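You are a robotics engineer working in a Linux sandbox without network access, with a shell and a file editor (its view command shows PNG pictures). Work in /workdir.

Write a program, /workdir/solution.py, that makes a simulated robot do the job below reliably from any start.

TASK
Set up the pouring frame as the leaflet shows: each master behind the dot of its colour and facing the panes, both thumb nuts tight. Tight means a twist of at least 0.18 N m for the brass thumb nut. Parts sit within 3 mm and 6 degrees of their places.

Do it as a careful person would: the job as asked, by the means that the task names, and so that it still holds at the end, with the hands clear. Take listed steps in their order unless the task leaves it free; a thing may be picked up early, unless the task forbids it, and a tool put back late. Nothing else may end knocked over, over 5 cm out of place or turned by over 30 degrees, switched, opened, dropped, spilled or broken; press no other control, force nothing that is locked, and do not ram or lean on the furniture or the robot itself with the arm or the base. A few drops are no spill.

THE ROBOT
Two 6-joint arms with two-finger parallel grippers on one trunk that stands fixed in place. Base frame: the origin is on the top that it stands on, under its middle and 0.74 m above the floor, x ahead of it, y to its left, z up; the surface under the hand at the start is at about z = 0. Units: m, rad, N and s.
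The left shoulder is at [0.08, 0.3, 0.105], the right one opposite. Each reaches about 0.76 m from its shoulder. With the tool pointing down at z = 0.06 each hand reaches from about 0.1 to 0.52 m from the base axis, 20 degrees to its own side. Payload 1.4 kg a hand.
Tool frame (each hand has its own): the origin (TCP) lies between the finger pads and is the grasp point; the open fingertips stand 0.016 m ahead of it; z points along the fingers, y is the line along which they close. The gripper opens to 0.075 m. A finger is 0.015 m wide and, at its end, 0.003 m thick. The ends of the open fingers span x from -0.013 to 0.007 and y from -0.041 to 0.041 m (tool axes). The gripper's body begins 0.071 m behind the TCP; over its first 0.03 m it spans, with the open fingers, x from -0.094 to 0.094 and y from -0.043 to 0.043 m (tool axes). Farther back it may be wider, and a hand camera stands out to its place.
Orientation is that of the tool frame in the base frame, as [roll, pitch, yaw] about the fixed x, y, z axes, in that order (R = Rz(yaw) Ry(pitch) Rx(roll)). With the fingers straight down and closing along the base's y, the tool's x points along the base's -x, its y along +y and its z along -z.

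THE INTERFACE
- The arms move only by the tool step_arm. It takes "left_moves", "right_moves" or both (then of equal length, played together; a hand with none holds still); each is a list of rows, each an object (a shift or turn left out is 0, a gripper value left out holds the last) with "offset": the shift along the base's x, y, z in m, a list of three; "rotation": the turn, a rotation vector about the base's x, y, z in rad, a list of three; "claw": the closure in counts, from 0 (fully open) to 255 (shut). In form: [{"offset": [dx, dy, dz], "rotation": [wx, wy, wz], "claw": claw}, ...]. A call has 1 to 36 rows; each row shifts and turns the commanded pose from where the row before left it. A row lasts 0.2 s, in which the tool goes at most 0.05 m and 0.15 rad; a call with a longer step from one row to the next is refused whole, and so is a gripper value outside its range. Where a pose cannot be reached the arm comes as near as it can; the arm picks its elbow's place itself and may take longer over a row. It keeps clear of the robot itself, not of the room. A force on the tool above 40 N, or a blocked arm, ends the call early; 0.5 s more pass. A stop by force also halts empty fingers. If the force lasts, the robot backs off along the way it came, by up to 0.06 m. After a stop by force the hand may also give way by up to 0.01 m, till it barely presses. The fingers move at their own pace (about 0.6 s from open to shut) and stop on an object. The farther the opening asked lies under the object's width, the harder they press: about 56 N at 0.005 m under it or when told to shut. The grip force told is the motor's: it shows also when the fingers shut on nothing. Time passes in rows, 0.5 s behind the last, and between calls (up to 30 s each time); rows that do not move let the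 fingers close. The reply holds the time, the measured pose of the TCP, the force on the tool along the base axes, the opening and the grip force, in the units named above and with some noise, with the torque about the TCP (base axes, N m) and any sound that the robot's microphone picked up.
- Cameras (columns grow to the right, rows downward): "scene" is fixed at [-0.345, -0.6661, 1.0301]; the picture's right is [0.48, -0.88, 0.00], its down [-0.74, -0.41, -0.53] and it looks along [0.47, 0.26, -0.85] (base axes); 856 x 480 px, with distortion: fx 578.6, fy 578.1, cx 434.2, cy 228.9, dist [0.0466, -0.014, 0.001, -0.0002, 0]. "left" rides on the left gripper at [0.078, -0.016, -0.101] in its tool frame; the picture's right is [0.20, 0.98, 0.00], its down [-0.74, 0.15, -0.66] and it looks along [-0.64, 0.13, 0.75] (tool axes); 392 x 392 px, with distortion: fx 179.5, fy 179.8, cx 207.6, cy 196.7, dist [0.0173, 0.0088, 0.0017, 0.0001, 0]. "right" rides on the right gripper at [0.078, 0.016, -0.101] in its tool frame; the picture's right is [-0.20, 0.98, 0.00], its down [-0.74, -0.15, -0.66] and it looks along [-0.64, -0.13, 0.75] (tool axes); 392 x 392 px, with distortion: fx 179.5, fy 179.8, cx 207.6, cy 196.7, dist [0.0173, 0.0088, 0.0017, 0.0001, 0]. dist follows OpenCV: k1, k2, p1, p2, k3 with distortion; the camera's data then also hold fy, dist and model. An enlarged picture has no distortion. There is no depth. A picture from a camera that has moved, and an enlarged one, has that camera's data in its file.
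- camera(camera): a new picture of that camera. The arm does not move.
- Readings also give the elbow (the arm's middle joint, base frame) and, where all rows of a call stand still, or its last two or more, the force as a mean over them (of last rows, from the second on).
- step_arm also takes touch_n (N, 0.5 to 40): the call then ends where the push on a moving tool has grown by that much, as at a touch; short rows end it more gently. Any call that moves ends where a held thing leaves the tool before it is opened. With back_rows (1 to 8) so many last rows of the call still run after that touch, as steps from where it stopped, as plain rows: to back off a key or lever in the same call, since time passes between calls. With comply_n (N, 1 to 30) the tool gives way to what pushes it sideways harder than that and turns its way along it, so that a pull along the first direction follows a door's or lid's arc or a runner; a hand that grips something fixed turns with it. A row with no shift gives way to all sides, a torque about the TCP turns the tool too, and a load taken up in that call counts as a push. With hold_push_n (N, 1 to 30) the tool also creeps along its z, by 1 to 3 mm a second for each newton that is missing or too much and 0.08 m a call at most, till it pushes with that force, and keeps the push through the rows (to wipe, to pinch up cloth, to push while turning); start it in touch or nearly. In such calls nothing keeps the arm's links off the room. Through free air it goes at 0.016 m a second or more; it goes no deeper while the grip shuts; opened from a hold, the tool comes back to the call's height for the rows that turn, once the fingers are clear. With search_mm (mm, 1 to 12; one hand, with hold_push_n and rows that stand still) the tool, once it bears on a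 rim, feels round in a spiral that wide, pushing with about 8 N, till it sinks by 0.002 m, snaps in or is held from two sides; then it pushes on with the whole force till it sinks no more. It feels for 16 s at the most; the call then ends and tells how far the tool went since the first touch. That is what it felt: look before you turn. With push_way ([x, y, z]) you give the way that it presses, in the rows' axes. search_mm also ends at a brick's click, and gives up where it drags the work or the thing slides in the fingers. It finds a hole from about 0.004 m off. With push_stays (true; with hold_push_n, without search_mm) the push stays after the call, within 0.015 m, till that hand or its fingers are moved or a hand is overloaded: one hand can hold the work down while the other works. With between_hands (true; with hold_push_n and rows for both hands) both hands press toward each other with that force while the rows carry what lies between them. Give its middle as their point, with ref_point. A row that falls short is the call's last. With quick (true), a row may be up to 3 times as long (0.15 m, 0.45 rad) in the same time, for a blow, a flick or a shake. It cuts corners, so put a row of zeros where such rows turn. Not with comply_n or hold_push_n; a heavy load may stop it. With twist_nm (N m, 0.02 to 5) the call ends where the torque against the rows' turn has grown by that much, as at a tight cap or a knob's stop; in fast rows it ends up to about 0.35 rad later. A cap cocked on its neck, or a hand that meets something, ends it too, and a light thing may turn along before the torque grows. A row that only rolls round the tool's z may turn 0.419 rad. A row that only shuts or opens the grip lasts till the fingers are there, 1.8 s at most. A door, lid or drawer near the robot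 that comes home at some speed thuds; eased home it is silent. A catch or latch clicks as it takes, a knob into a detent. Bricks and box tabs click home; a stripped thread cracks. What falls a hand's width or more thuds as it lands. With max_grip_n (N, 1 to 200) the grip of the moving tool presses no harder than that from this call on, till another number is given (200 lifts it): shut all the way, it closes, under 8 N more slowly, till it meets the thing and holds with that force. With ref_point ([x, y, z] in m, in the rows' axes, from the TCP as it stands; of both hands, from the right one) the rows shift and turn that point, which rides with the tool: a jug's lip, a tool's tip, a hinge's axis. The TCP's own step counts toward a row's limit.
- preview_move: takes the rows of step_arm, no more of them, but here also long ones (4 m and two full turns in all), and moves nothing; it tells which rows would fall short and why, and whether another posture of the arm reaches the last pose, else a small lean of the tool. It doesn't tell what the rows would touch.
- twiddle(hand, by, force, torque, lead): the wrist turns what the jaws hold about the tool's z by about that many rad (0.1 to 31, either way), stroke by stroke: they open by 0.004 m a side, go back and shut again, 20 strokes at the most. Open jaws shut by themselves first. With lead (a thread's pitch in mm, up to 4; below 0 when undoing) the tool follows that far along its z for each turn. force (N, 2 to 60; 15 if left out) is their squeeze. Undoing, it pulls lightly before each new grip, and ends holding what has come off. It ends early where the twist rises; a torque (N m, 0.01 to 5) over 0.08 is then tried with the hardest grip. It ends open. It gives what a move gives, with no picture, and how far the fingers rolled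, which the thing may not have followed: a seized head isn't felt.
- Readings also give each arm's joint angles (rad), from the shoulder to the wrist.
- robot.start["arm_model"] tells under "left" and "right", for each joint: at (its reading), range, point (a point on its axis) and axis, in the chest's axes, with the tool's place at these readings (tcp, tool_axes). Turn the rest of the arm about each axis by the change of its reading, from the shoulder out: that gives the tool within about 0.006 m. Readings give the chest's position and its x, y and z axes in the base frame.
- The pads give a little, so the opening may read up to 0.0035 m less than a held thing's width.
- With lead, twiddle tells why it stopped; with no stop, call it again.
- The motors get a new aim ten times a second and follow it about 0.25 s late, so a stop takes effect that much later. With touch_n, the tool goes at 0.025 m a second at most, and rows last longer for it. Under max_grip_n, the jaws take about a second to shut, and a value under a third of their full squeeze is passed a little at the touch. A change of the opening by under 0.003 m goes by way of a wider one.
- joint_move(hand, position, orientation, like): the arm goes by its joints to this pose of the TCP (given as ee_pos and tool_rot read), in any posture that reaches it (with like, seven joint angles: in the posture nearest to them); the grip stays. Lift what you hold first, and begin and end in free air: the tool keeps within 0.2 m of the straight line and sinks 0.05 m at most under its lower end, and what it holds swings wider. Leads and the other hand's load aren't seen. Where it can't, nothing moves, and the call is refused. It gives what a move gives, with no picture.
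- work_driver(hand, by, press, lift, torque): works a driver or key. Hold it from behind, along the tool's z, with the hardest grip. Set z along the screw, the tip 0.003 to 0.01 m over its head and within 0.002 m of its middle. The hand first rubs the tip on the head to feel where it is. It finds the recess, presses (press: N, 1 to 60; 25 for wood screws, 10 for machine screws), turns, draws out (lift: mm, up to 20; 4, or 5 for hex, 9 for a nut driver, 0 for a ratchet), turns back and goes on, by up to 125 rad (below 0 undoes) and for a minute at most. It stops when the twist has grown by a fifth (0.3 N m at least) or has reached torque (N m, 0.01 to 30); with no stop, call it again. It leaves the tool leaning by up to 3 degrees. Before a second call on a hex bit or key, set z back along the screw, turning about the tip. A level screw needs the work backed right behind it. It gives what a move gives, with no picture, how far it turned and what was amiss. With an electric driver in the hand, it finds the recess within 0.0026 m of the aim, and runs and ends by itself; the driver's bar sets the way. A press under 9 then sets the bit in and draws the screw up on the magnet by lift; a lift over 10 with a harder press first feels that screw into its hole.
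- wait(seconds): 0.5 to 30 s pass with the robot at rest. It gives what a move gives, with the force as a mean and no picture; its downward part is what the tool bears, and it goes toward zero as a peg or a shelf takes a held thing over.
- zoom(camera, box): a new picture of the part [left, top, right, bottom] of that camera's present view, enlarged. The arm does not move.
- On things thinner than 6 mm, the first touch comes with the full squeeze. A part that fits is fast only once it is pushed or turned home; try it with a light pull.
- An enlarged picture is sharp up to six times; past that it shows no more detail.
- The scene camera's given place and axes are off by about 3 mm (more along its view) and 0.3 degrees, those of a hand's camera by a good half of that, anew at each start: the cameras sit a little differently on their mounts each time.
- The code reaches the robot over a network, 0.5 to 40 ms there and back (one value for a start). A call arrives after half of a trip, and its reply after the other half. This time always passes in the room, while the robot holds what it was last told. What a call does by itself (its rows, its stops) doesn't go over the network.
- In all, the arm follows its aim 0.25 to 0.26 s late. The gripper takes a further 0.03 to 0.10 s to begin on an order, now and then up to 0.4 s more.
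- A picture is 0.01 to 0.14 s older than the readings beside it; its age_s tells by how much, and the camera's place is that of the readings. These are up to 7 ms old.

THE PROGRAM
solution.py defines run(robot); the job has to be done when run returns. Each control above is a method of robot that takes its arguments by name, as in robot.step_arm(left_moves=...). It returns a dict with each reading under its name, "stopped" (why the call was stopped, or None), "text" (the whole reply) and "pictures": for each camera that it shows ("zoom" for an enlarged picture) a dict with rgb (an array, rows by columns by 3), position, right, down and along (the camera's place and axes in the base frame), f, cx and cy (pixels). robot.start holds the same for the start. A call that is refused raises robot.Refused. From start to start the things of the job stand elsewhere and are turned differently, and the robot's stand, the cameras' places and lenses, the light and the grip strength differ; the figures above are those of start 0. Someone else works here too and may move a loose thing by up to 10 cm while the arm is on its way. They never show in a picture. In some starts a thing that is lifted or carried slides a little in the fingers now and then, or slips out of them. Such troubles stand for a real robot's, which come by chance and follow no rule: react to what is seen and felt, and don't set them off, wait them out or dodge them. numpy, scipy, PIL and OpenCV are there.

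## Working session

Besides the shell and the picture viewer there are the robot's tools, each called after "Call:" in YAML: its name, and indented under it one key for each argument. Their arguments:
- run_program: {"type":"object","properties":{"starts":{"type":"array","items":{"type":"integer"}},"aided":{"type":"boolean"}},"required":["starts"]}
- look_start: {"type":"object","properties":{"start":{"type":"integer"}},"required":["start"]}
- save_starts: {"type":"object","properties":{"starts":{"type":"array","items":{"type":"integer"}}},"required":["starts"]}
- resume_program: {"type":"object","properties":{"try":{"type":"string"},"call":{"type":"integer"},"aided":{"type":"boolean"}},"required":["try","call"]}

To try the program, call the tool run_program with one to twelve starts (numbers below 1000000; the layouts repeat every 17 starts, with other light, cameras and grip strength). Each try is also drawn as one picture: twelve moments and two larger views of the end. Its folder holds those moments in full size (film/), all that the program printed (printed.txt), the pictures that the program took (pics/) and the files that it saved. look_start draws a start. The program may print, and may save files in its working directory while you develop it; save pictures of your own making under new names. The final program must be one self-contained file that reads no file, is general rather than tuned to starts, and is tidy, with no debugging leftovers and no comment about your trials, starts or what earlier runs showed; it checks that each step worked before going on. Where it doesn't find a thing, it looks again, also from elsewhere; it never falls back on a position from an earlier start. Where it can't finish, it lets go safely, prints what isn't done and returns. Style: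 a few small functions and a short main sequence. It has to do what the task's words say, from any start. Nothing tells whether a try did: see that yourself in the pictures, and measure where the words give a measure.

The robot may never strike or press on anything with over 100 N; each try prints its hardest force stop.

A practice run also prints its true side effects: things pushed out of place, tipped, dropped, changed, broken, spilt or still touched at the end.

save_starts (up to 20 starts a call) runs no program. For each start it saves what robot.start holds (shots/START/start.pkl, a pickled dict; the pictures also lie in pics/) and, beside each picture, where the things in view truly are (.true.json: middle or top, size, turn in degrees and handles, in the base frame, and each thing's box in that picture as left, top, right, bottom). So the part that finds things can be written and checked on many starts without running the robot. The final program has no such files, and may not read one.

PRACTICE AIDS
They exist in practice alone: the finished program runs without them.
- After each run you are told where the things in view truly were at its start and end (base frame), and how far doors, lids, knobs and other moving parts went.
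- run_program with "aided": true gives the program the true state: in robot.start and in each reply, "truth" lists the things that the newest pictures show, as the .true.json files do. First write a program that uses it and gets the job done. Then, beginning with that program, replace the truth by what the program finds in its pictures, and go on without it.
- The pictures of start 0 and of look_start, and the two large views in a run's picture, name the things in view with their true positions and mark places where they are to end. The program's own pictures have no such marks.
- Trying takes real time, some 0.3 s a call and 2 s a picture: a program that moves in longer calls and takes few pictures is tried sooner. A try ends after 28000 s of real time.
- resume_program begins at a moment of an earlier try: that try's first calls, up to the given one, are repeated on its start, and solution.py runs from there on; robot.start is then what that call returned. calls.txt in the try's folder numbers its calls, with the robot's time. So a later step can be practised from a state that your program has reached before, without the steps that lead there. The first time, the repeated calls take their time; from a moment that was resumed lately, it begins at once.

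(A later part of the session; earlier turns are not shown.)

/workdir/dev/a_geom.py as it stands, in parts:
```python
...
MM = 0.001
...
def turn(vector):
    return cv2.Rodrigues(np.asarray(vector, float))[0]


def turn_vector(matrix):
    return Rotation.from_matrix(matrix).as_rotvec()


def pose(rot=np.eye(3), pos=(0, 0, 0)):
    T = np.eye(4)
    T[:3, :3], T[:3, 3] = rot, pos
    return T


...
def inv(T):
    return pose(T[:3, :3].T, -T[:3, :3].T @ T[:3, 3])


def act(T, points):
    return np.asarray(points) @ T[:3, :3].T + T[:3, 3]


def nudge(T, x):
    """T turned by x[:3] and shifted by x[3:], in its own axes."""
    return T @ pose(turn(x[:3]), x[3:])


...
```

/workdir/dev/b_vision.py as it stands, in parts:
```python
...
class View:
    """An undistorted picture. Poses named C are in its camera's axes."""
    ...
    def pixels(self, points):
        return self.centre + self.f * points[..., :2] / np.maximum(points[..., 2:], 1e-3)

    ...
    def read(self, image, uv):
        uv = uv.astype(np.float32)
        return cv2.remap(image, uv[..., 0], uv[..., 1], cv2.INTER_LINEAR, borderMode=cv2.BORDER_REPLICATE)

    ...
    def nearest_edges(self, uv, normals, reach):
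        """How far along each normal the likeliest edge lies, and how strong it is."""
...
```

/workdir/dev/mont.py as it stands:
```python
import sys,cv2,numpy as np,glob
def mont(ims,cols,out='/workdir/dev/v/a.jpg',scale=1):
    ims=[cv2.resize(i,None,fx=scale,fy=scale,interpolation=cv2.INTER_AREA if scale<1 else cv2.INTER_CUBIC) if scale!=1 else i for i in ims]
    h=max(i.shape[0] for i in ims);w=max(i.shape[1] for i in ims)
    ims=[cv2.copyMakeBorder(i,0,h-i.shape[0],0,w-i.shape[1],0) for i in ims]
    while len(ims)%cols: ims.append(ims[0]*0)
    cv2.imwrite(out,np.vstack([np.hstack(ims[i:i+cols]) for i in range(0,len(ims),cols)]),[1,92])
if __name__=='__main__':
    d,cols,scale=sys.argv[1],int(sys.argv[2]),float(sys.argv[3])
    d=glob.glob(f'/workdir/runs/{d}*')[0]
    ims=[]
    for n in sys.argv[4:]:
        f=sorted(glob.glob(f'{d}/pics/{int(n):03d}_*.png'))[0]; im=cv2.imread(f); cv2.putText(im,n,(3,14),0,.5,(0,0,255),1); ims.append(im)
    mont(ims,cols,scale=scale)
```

```bash
cd /workdir; cat > dev/g3.py <<'E'
import sys; sys.path.insert(0,'/workdir/dev')
exec(open('/workdir/dev/a_geom.py').read()+open('/workdir/dev/b_vision.py').read())
import pickle
from mont import mont
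from scipy.optimize import least_squares
np.set_printoptions(precision=2,suppress=True,linewidth=170)
MS={}
for h in ('left','right'):
    X=[]
    for run in ('007_start6','007_start7'):
        for e in pickle.load(open(f'/workdir/runs/{run}/log.pkl','rb'))[1:]:
            if e[0]==h:
                r=e[2]; M=inv(pose(Rotation.from_euler('xyz',r[h+'_tool_rot']).as_matrix(),r[h+'_ee_pos']))@View(e[1]['pictures']['zoom']).T
                X.append(np.r_[turn_vector(M[:3,:3]),M[:3,3]])
    X=np.array(X); print(h,X.mean(0).round(5).tolist(),X.std(0)*1e3); MS[h]=pose(turn(X.mean(0)[:3]),X.mean(0)[3:])
V=[]
for s in range(17):
    d=pickle.load(open(f'/workdir/shots/{s}/start.pkl','rb'))
    for h in ('left','right'):
        c=d['pictures'][h]; c['rgb']=cv2.undistort(c['rgb'],np.array([[c['f'],0,c['cx']],[0,c['fy'],c['cy']],[0,0,1]]),c['dist'],None,np.array([[c['f'],0,c['cx']],[0,c['f'],c['cy']],[0,0,1]])); V.append((View(c),inv(MS[h]),np.zeros(6)))
g0=np.array([4.5,15.5,2.8, -4.5,15.5, 4.5,-2,6.5, 5,-30,19.5, -38,-23,0.])
def segs(g):
    x0,z0,t0,x1,z1,x2,z2,t2,x3,z3,t3,x4,z4,y4=g; S=[]
    for s in (1,-1):
        p=lambda x,t,z:np.array([x,s*(37.5+t),z])*MM
        S+=[(p(x0,t0,z0),p(x2,t2,z2),8),(p(x2,t2,z2),p(x3,t3,z3),14),(p(x1,0,z1),p(x4,y4,z4),14),(p(x0,0,z0),p(x1,0,z1),3),(p(x0,0,z0),p(x0,t0,z0),1)]
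    P=np.vstack([a+((np.arange(n)+.5)/n)[:,None]*(b-a) for a,b,n in S]); T=np.vstack([np.tile(b-a,(n,1)) for a,b,n in S]); return P,T
g=g0.copy(); X=np.zeros((len(V),6))
sg=np.r_[[.003]*3,[.0015]*3]
for reach in (4,4,3,2,2,2):
    P,T=segs(g); obs=[]
    for (v,C,_),x in zip(V,X):
        C=nudge(C,x); uv=v.pixels(act(C,P)); d=v.pixels(act(C,P+1e-3*T))-uv; n=d[:,::-1]*[1,-1]/np.linalg.norm(d,axis=1)[:,None]
        a,st=v.nearest_edges(uv,n,reach); obs.append((uv+a[:,None]*n,n,st>0.02))
    def res(y):
        P=segs(y[:14])[0]; Y=y[14:].reshape(-1,6)
        return np.concatenate([((v.pixels(act(nudge(C,x*sg),P))-m)*n).sum(1)*w/.4 for (v,C,_),x,(m,n,w) in zip(V,Y,obs)]+[y[14:],(y[:14]-g0)/2])
    r=least_squares(res,np.r_[g,(X/sg).ravel()],loss='soft_l1',max_nfev=5); g=r.x[:14]; X=r.x[14:].reshape(-1,6)*sg
print(g,np.median(abs(r.fun))*.4); print(X.std(0)*1e3,X.mean(0)*1e3)
ims=[]
for (v,C,_),x in list(zip(V,X))[12:14]:
    im=cv2.resize((255*(v.rgb[130:260,90:330,::-1]/255)**.6).astype(np.uint8),None,fx=4,fy=4,interpolation=cv2.INTER_CUBIC)
    for u in v.pixels(act(nudge(C,x),segs(g)[0])): cv2.circle(im,tuple(((u-[90,130]+.5)*4-.5).round().astype(int)),1,(0,0,255),-1)
    ims.append(im)
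mont(ims,1)
E
python3 dev/g3.py
```

```text
left [-0.59938, -0.48795, 1.30454, 0.07772, -0.016, -0.10148] [1.05 0.97 1.31 0.51 0.49 0.26]
right [-0.51501, -0.63291, 1.69051, 0.07733, 0.01608, -0.1011] [0.83 1.06 1.26 0.32 0.44 0.2 ]
[  6.24  14.46   2.56  -6.44  14.18   6.19 -12.12   7.39   6.15 -30.84  15.21 -38.41 -22.59   1.38] 0.07568991310579104
[1.61 1.54 1.28 1.69 0.96 1.96] [ 0.53 -0.12 -0.02  0.04 -0.34 -0.09]
```

View /workdir/dev/v/a.jpg

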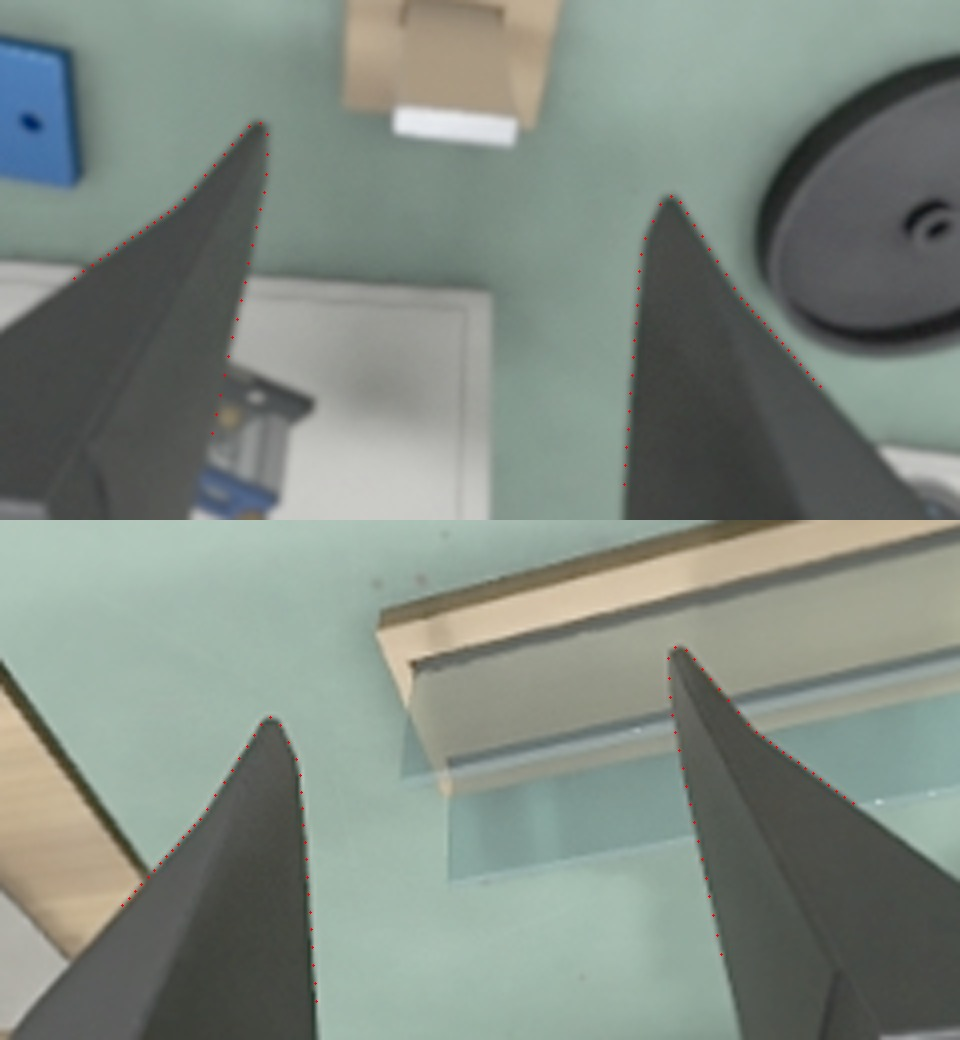

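```bash
cd /workdir; ls; ls dev runs; cat dev/a_geom.py
```

```text
dev
pics
runs
shots
solution.py
start0
dev:
007_start6.pkl
007_start7.pkl
__pycache__
a_geom.py
b_vision.py
err1.py
err2.py
err3.py
fit.py
g.py
g2.py
g3.py
geo.py
kin.py
list.py
mont.py
mv.py
top.py
v
vis.py

runs:
002_start1
003_start1
004_start1
005_start6
006_start6
007_start6
007_start7
008_start6
"""Sets up the pouring frame: formers, masters, dividers, panes, top plate and thumb nuts."""
import itertools

import cv2
import numpy as np
from scipy.spatial import ConvexHull
from scipy.spatial.transform import Rotation

MM = 0.001
DEG = np.pi / 180
UP = np.array([0.0, 0.0, 1.0])


class Trouble(Exception):
    """A step did not work; the text says why."""


# ---------------------------------------------------------------- poses

def unit(v):
    return np.asarray(v, float) / np.linalg.norm(v)


def turn(vector):
    return cv2.Rodrigues(np.asarray(vector, float))[0]


def turn_vector(matrix):
    return Rotation.from_matrix(matrix).as_rotvec()


def pose(rot=np.eye(3), pos=(0, 0, 0)):
    T = np.eye(4)
    T[:3, :3], T[:3, 3] = rot, pos
    return T


def shift(x=0.0, y=0.0, z=0.0):
    return pose(pos=(x, y, z))


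def flat(x, y, yaw=0.0, z=0.0):
    return pose(turn(UP * yaw), (x, y, z))


def yaw_of(T):
    return np.arctan2(T[1, 0] - T[0, 1], T[0, 0] + T[1, 1])


def inv(T):
    return pose(T[:3, :3].T, -T[:3, :3].T @ T[:3, 3])


def act(T, points):
    return np.asarray(points) @ T[:3, :3].T + T[:3, 3]


def nudge(T, x):
    """T turned by x[:3] and shifted by x[3:], in its own axes."""
    return T @ pose(turn(x[:3]), x[3:])


def offset(A, B):
    """The nudge that takes A to B."""
    D = inv(A) @ B
    return np.r_[turn_vector(D[:3, :3]), D[:3, 3]]


def adjoint(T):
    """Maps a nudge of (A @ T) to the same nudge of A."""
    R = T[:3, :3]
    return np.block([[R, np.zeros((3, 3))], [np.cross(T[:3, 3], R.T).T, R]])


def spread(degrees, millimetres):
    """Covariance of a nudge."""
    return np.diag(np.r_[np.ones(3) * degrees * DEG, np.ones(3) * millimetres * MM] ** 2)


# ---------------------------------------------------------------- shapes (built from mm)

def box(xs, ys, zs):
    return np.array(list(itertools.product(xs, ys, zs))) * MM


def outline(corners, z):
    return np.c_[np.array(corners, float), np.full(len(corners), z)] * MM


def ring(radius, z, x=0, y=0, n=24):
    a = np.arange(n) * 2 * np.pi / n
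    return outline(np.c_[x + radius * np.cos(a), y + radius * np.sin(a)], z)


def rect(hx, hy, z, x=0, y=0):
    return outline([(x - hx, y - hy), (x + hx, y - hy), (x + hx, y + hy), (x - hx, y + hy)], z)


def lathe(profile, x=0, y=0, n=24):
    return np.vstack([ring(r, z, x, y, n) for r, z in profile])


class Block:
    """A convex solid."""

    def __init__(self, points):
        hull = ConvexHull(points)
        eq = hull.equations
        self.points, self.planes = points, np.unique(eq.round(7), axis=0)
        self.edges = np.array([np.r_[points[np.delete(face, k)].ravel(), eq[i], eq[j]]
                               for i, face in enumerate(hull.simplices) for k, j in enumerate(hull.neighbors[i])
                               if j > i and eq[i, :3] @ eq[j, :3] < 0.99999])

    def seen_edges(self, eye):
        """Its outline and the sharp edges that face the eye."""
        E = self.edges
        a, b = E[:, 6:9] @ eye + E[:, 9] > 0, E[:, 10:13] @ eye + E[:, 13] > 0
        return E[(a != b) | (a & b & ((E[:, 6:9] * E[:, 10:13]).sum(1) < 0.5)), :6]

    def distance(self, points):
        return (points @ self.planes[:, :3].T + self.planes[:, 3]).max(-1)

    def hides(self, points, eye, grow):
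        a = points @ self.planes[:, :3].T + self.planes[:, 3] - grow
        b = self.planes[:, :3] @ eye + self.planes[:, 3] - grow
        t = a / np.where(np.abs(a - b) < 1e-12, 1e-12, a - b)
        return np.where(a > 0, np.where(b > 0, 2, t), 0).max(1) < np.where((b > 0) & (a <= 0), t, 1).min(1)

    def skin(self, step):
        """Points about step apart all over its surface."""
        cloud = []
        for a, b, c in self.points[ConvexHull(self.points).simplices]:
            n = int(max(np.linalg.norm(b - a), np.linalg.norm(c - a)) / step * 1.5) + 1
            u, v = np.mgrid[:n + 1, :n + 1].reshape(2, -1, 1) / n
            cloud.append((a + u * (b - a) + v * (c - a))[(u + v)[:, 0] <= 1.0001])
        cloud = np.vstack([self.points] + cloud)
        return cloud[np.unique(np.round(cloud / step), axis=0, return_index=True)[1]]


class Shape:
    """What a thing looks like: outlined solids, closed loops, open lines, and solids that only hide."""

    def __init__(self, solids=(), loops=(), lines=(), covers=()):
        self.solids = [Block(s) for s in solids]
        self.blocks = self.solids + [Block(c) for c in covers]
        self.lines = np.vstack([np.zeros((0, 6))] + [np.c_[p, np.roll(p, -1, 0)] for p in loops]
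                               + [np.c_[p[:-1], p[1:]] for p in lines])
        self.points = np.vstack([self.lines[:, :3]] + [b.points for b in self.blocks])
        self.middle = (self.points.min(0) + self.points.max(0)) / 2


CELLS = (75, 25, -25, -75)
WALLS = (50, 0, -50)
GROOVES = (14.4, -14.4)
STUDS = (109, -109)
DECK, PILLAR_TOP, STUD_TOP = 16, 86, 112


def frame_shape():
    loops = [ring(7, DECK, -31, y) for y in CELLS] + [ring(5.35, DECK, 0, y) for y in CELLS]
    loops += [rect(13.4, 4.4, DECK, 0, y) for y in WALLS]
    half = [(21.7, 118.9), (21.7, 97.2), (18.2, 97.2), (18.2, 105.4), (10.6, 105.4), (10.6, 97.2)]
    lines, covers = [], []
    for s in (1, -1):
        loops += [outline([(x, s * y) for x, y in half + [(-x, y) for x, y in half[::-1]]], 85.8),
                  ring(2, STUD_TOP, 0, s * 109, 12)]
        lines += [box([x], [s * y], (18, 85)) for x in (-21.8, 21.8) for y in (97.1, 119)]
        covers += [box((-21.7, 21.7), (s * 97.2, s * 118.9), (DECK, 85.8)), lathe([(3, 86), (3, 111.5)], 0, s * 109, 8)]
    return Shape([box((-41.7, 41.7), (-127.8, 127.8), (0, 15.7))], loops, lines, covers)


FRAME = frame_shape()
```

```bash
cd /workdir; cat dev/b_vision.py; cat dev/kin.py; cat dev/mv.py; cat solution.py
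```

```text
# ---------------------------------------------------------------- pictures

class View:
    """An undistorted picture. Poses named C are in its camera's axes."""

    def __init__(self, picture):
        self.rgb, self.f = picture["rgb"], picture["f"]
        self.centre = np.array([picture["cx"], picture["cy"]])
        u, _, v = np.linalg.svd(np.column_stack([picture["right"], picture["down"], picture["along"]]))
        self.T = pose(u @ v, picture["position"])
        self.tone = cv2.GaussianBlur(np.sqrt(self.rgb.astype(np.float32) / 255 + 0.02), (0, 0), 0.8)
        self.screens = []

    def pixels(self, points):
        return self.centre + self.f * points[..., :2] / np.maximum(points[..., 2:], 1e-3)

    def rays(self, uv):
        return np.concatenate([(uv - self.centre) / self.f, np.ones_like(uv[..., :1])], -1)

    def inside(self, uv):
        return ((uv > 3) & (uv < np.array(self.rgb.shape[1::-1]) - 4)).all(-1)

    def read(self, image, uv):
        uv = uv.astype(np.float32)
        return cv2.remap(image, uv[..., 0], uv[..., 1], cv2.INTER_LINEAR, borderMode=cv2.BORDER_REPLICATE)

    def samples(self, shape, C, step=5):
        """Points along the visible edges of a shape: (points, their pixels, the edges' normals there)."""
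        eye = inv(C)[:3, 3]
        E = np.vstack([shape.lines] + [s.seen_edges(eye) for s in shape.solids])
        a, b = act(C, E[:, :3]), act(C, E[:, 3:])
        length = np.minimum(np.linalg.norm(self.pixels(a) - self.pixels(b), axis=1), 2000)
        ends = np.r_[0, np.cumsum(length)]
        t = np.arange(step / 2, ends[-1], step)
        k = np.searchsorted(ends, t, "right") - 1
        along = E[k, 3:] - E[k, :3]
        points = E[k, :3] + ((t - ends[k]) / length[k])[:, None] * along
        keep = self.inside(self.pixels(act(C, points))) & (act(C, points)[:, 2] > 0.02)
        points, along = points[keep], along[keep]
        screens = [(shape, C, -0.4 * MM)] + [s for s in self.screens if s[0] is not shape or np.any(s[1] != C)]
        for other, D, grow in screens:
            for block in other.blocks:
                keep = ~block.hides(act(inv(D) @ C, points), inv(D)[:3, 3], grow)
                points, along = points[keep], along[keep]
        uv = self.pixels(act(C, points))
        d = self.pixels(act(C, points + 1e-3 * along)) - uv
        return points, uv, d[:, ::-1] * [1, -1] / (np.linalg.norm(d, axis=1)[:, None] + 1e-12)

    def nearest_edges(self, uv, normals, reach):
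        """How far along each normal the likeliest edge lies, and how strong it is."""
        t = np.arange(-reach - 1, reach + 1.01, 0.5)
        line = uv[:, None] + t[None, :, None] * normals[:, None]
        beside = (normals[:, ::-1] * [1, -1])[:, None]
        profile = sum(self.read(self.tone, line + k * beside) for k in (-1, 0, 1)) / 3
        slope, t = np.linalg.norm(profile[:, 2:] - profile[:, :-2], axis=2), t[2:-2]
        before, here, after = slope[:, :-2], slope[:, 1:-1], slope[:, 2:]
        merit = np.where((here >= after) & (here > before), np.sqrt(here) * np.exp(-0.5 * (t / (0.6 * reach)) ** 2), 0)
        k = np.arange(len(uv)), merit.argmax(1)
        bend = np.minimum(before[k] - 2 * here[k] + after[k], -1e-9)
        found = merit[k] > 0
        return np.where(found, t[k[1]] + 0.25 * (before[k] - after[k]) / bend, 0), here[k] * found


def slide_into_place(view, shape, starts, reach):
    """Slides each start pose over the picture by up to reach (m); returns the pose whose edges match best."""
    reach = reach * view.f / np.linalg.norm(act(starts[0], shape.middle))
    k = max(1.0, reach / 25)
    small = cv2.resize(view.tone, None, fx=1 / k, fy=1 / k, interpolation=cv2.INTER_AREA)
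    gx, gy, r = cv2.Sobel(small, -1, 1, 0) / 8, cv2.Sobel(small, -1, 0, 1) / 8, int(reach / k) + 1
    maps = []
    for a in np.arange(8) * np.pi / 8:
        across = np.linalg.norm(gx * np.cos(a) + gy * np.sin(a), axis=2)
        lengthwise = np.linalg.norm(gy * np.cos(a) - gx * np.sin(a), axis=2)
        maps.append(np.pad(cv2.GaussianBlur(np.tanh((across - lengthwise) / 0.02).astype(np.float32), (0, 0), 1), r + 2))
    best, most = starts[0], -1.0
    for C in starts:
        points, uv, normals = view.samples(shape, C, 3 * k)
        if len(points) < 8:
            continue
        score = np.zeros((2 * r + 1, 2 * r + 1), np.float32)
        sectors = np.round(np.arctan2(normals[:, 1], normals[:, 0]) * 8 / np.pi).astype(int) % 8
        for (x, y), sector in zip(((uv + 0.5) / k).astype(int) + 2, sectors):
            score += maps[sector][y:y + 2 * r + 1, x:x + 2 * r + 1]
        if score.max() / (len(uv) + 10) > most:
            most = score.max() / (len(uv) + 10)
            y, x = np.unravel_index(score.argmax(), score.shape)
            middle = act(C, points.mean(0))
            moved = view.rays(view.pixels(middle) + k * np.array([x - r, y - r]))
            best = pose(turn(np.cross(unit(middle), unit(moved)))) @ C
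    return best


def fit_edges(views, shape, C, expected, doubt, reaches=(6, 4, 3, 2.5, 2)):
    """Refines C on the edges, given an expected pose and its covariance: (C, information, share of edges met)."""
    prior = np.linalg.inv(doubt)
    for reach in reaches:
        matches = []
        for view in views:
            points, uv, normals = view.samples(shape, C)
            if len(points):
                along, strength = view.nearest_edges(uv, normals, reach)
                matches.append((view, points, uv + along[:, None] * normals, normals, np.clip(strength / 0.03, 0, 1)))
        if sum(len(m[1]) for m in matches) < 12:
            return C, np.zeros((6, 6)), 0.0
        for _ in range(3):
            info, pull, met = np.zeros((6, 6)), -prior @ offset(expected, C), []
            for view, points, found, normals, trust in matches:
                Q = act(C, points)
                miss = ((found - view.pixels(Q)) * normals).sum(1)
                g = np.c_[normals, -(normals * Q[:, :2]).sum(1) / Q[:, 2]] * (view.f / Q[:, 2:]) @ C[:3, :3]
                J = np.c_[np.cross(points, g), g]
                weight = 0.5 * trust * (trust > 0.25) / (1 + (miss / (0.25 * reach)) ** 2)
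                info += J.T @ (J * weight[:, None])
                pull += J.T @ (weight * miss)
                met.append((trust > 0.25) & (np.abs(miss) < 1.0))
            C = nudge(C, np.linalg.solve(info + prior, pull))
    return C, info, np.concatenate(met).mean()
import numpy as np
from scipy.spatial.transform import Rotation as Rot
UP=np.array([0,0,1.])
BASE={'left':np.array([0.06,0.3,0.]),'right':np.array([0.06,-0.3,0.])}
L1,L2,L3,L4,OFF=0.264,0.2522,0.074,0.1661,0.044
LO=np.array([-2.583,-1.536,0.035,-1.536,-1.535,-2.059]);HI=np.array([2.583,2.059,3.054,1.536,1.535,2.059])
FA=0.2405
def rv(v): return Rot.from_rotvec(v).as_matrix()
def vr(R): return Rot.from_matrix(R).as_rotvec()
def rpy(a): return Rot.from_euler('xyz',a).as_matrix()
def unit(v): v=np.asarray(v,float); return v/np.linalg.norm(v)
def fk(hand,q):
    u=np.array([np.cos(q[0]),np.sin(q[0]),0]); w=np.cross(UP,u)
    d=lambda a: np.sin(a)*u+np.cos(a)*UP
    s=BASE[hand]+0.02*u+0.105*UP
    e=s+L1*d(q[1]); p5=e+L2*d(q[1]+q[2]-FA); d5=d(q[1]+q[2]+q[3]); p6=p5+L3*d5
    n=np.cross(w,d5)
    R=rv(n*q[4])@np.column_stack([n,w,d5])@rv([0,0,q[5]])
    return p6+R@[OFF,0,L4],R,(s,e,p5,p6)
def ik(hand,p,R):
    p6=p-R@[OFF,0,L4]; v=p6-BASE[hand]
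    yaw=np.arctan2(v[1],v[0]); u=np.array([np.cos(yaw),np.sin(yaw),0]); w=np.cross(UP,u)
    z=R[:,2]; d5=unit(z-(z@w)*w); n=np.cross(w,d5)
    side=-np.arcsin(np.clip(z@w,-1,1))
    roll=np.arctan2(R[:,0]@np.cross(z,n),R[:,0]@n)
    v=p6-L3*d5-BASE[hand]-0.02*u-0.105*UP; r,h=v@u,v[2]
    c=(r*r+h*h-L1*L1-L2*L2)/(2*L1*L2)
    if abs(c)>1: return None
    b=np.arccos(c); a=np.arctan2(r,h)-np.arctan2(L2*np.sin(b),L1+L2*c)
    pitch=np.arctan2(d5@u,d5[2])%(2*np.pi)
    return np.array([yaw,a,b+FA,pitch-a-b-FA,side,roll])
def margin(hand,p,R):
    q=ik(hand,p,R)
    return -1 if q is None else min((q-LO).min(),(HI-q).min())
from kin import *
import pickle,time
DOWN=np.diag([-1.,1,-1])
def tool(yaw,lean=(0,0,0)): return rv(lean)@rv([0,0,yaw])@DOWN
class Arm:
    def __init__(s,robot,hand):
        s.robot,s.hand=robot,hand; s.take(robot.start); s.cp,s.cR=s.p.copy(),s.R.copy()
    def take(s,r):
        s.r=r; h=s.hand
        s.p=np.array(r[h+'_ee_pos']); s.R=rpy(r[h+'_tool_rot']); s.F=np.array(r[h+'_force']); s.q=np.array(r[h+'_joint angles']); s.w=r[h+'_gripper_width']
        for k in r:
            if 'reach' in k: print('  !',k,r[k])
        if r['stopped']: print('  stopped',r['stopped'])
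    def step(s,rows,**kw):
        r=s.robot.step_arm(**{s.hand+'_moves':rows},**kw); s.take(r); return r
    def line(s,p,R=None,v=0.03,claw=None,pad=0,**kw):
        R=s.cR if R is None else R
        d=np.array(p)-s.cp; a=vr(R@s.cR.T)
        n=int(max(1,np.ceil(np.linalg.norm(d)/v),np.ceil(np.linalg.norm(a)/0.12)))
        row={'offset':(d/n).tolist(),'rotation':(a/n).tolist()}
        if claw is not None: row['claw']=claw
        r=s.step([row]*n+[{}]*pad,**kw); s.cp,s.cR=np.array(p,float),R; return r
import sys; sys.path.insert(0,'/workdir/dev')
from mv import *
np.set_printoptions(precision=1,suppress=True,floatmode='fixed')
def run(robot):
    a=Arm(robot,'right')
    def e(p,R): return np.r_[(a.p-p)*1e3,np.degrees(vr(a.R@R.T))*10]
    a.line([.33,-.3,.14]); P=np.array([.22,-.5,.1]); R=tool(-0.8); a.line(P,R); print('arr',e(P,R))
    for k in range(4): a.take(robot.wait(seconds=1)); print('wait',e(P,R))
    for k in range(5): a.step([{}]); print('zero',e(P,R))
    rng=np.random.default_rng(0)
    for gain,pad in ((1,0),(.6,0),(1,2)):
      for t in range(3):
        p=P+rng.uniform(-.03,.03,3); a.line(p,R); s=[e(p,R)]
        for k in range(5):
            a.line(a.cp+gain*(p-a.p),rv(gain*vr(R@a.R.T))@a.cR,pad=pad); s.append(e(p,R))
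        print(gain,pad,*[x[:3] for x in s],s[-1][3:],'cmd',(a.cp-p)*1e3)
    a.line([.22,-.5,.05],R,claw=255,pad=3); p0=a.p.copy()
    for k in range(6): a.line(a.cp+[0,0,-.003],v=.001); print('down',(a.p-a.cp)*1e3,a.F)
    r=a.step([{'offset':[0,0,-.004]}]*10,touch_n=3); print(r['text'][r['text'].find('right_ee'):][:330]); z=a.p.copy()
    for k in range(8): a.step([{'offset':[0,0,-.001]}]); print('press',(a.p-z)*1e3,a.F)
    for k in range(6): a.step([{'offset':[0.002,0,0]}]); print('side',(a.p-z)*1e3,a.F)
    for k in range(6): a.step([{'offset':[0,0,.002]}]); print('up',(a.p-z)*1e3,a.F)
    r=a.step([{}]*8,hold_push_n=6); print((a.p-z)*1e3,a.F,r['stopped'],[k for k in r if 'right_' not in k and 'left_' not in k])
    t=r['time_s']
    r=a.step([{}]*8,hold_push_n=8,search_mm=3); print((a.p-z)*1e3,a.F,r['stopped'],r['time_s']-t,r['text'][r['text'].find('right_elbow'):])
    a.step([{'offset':[0,0,.01]}]*3)
```

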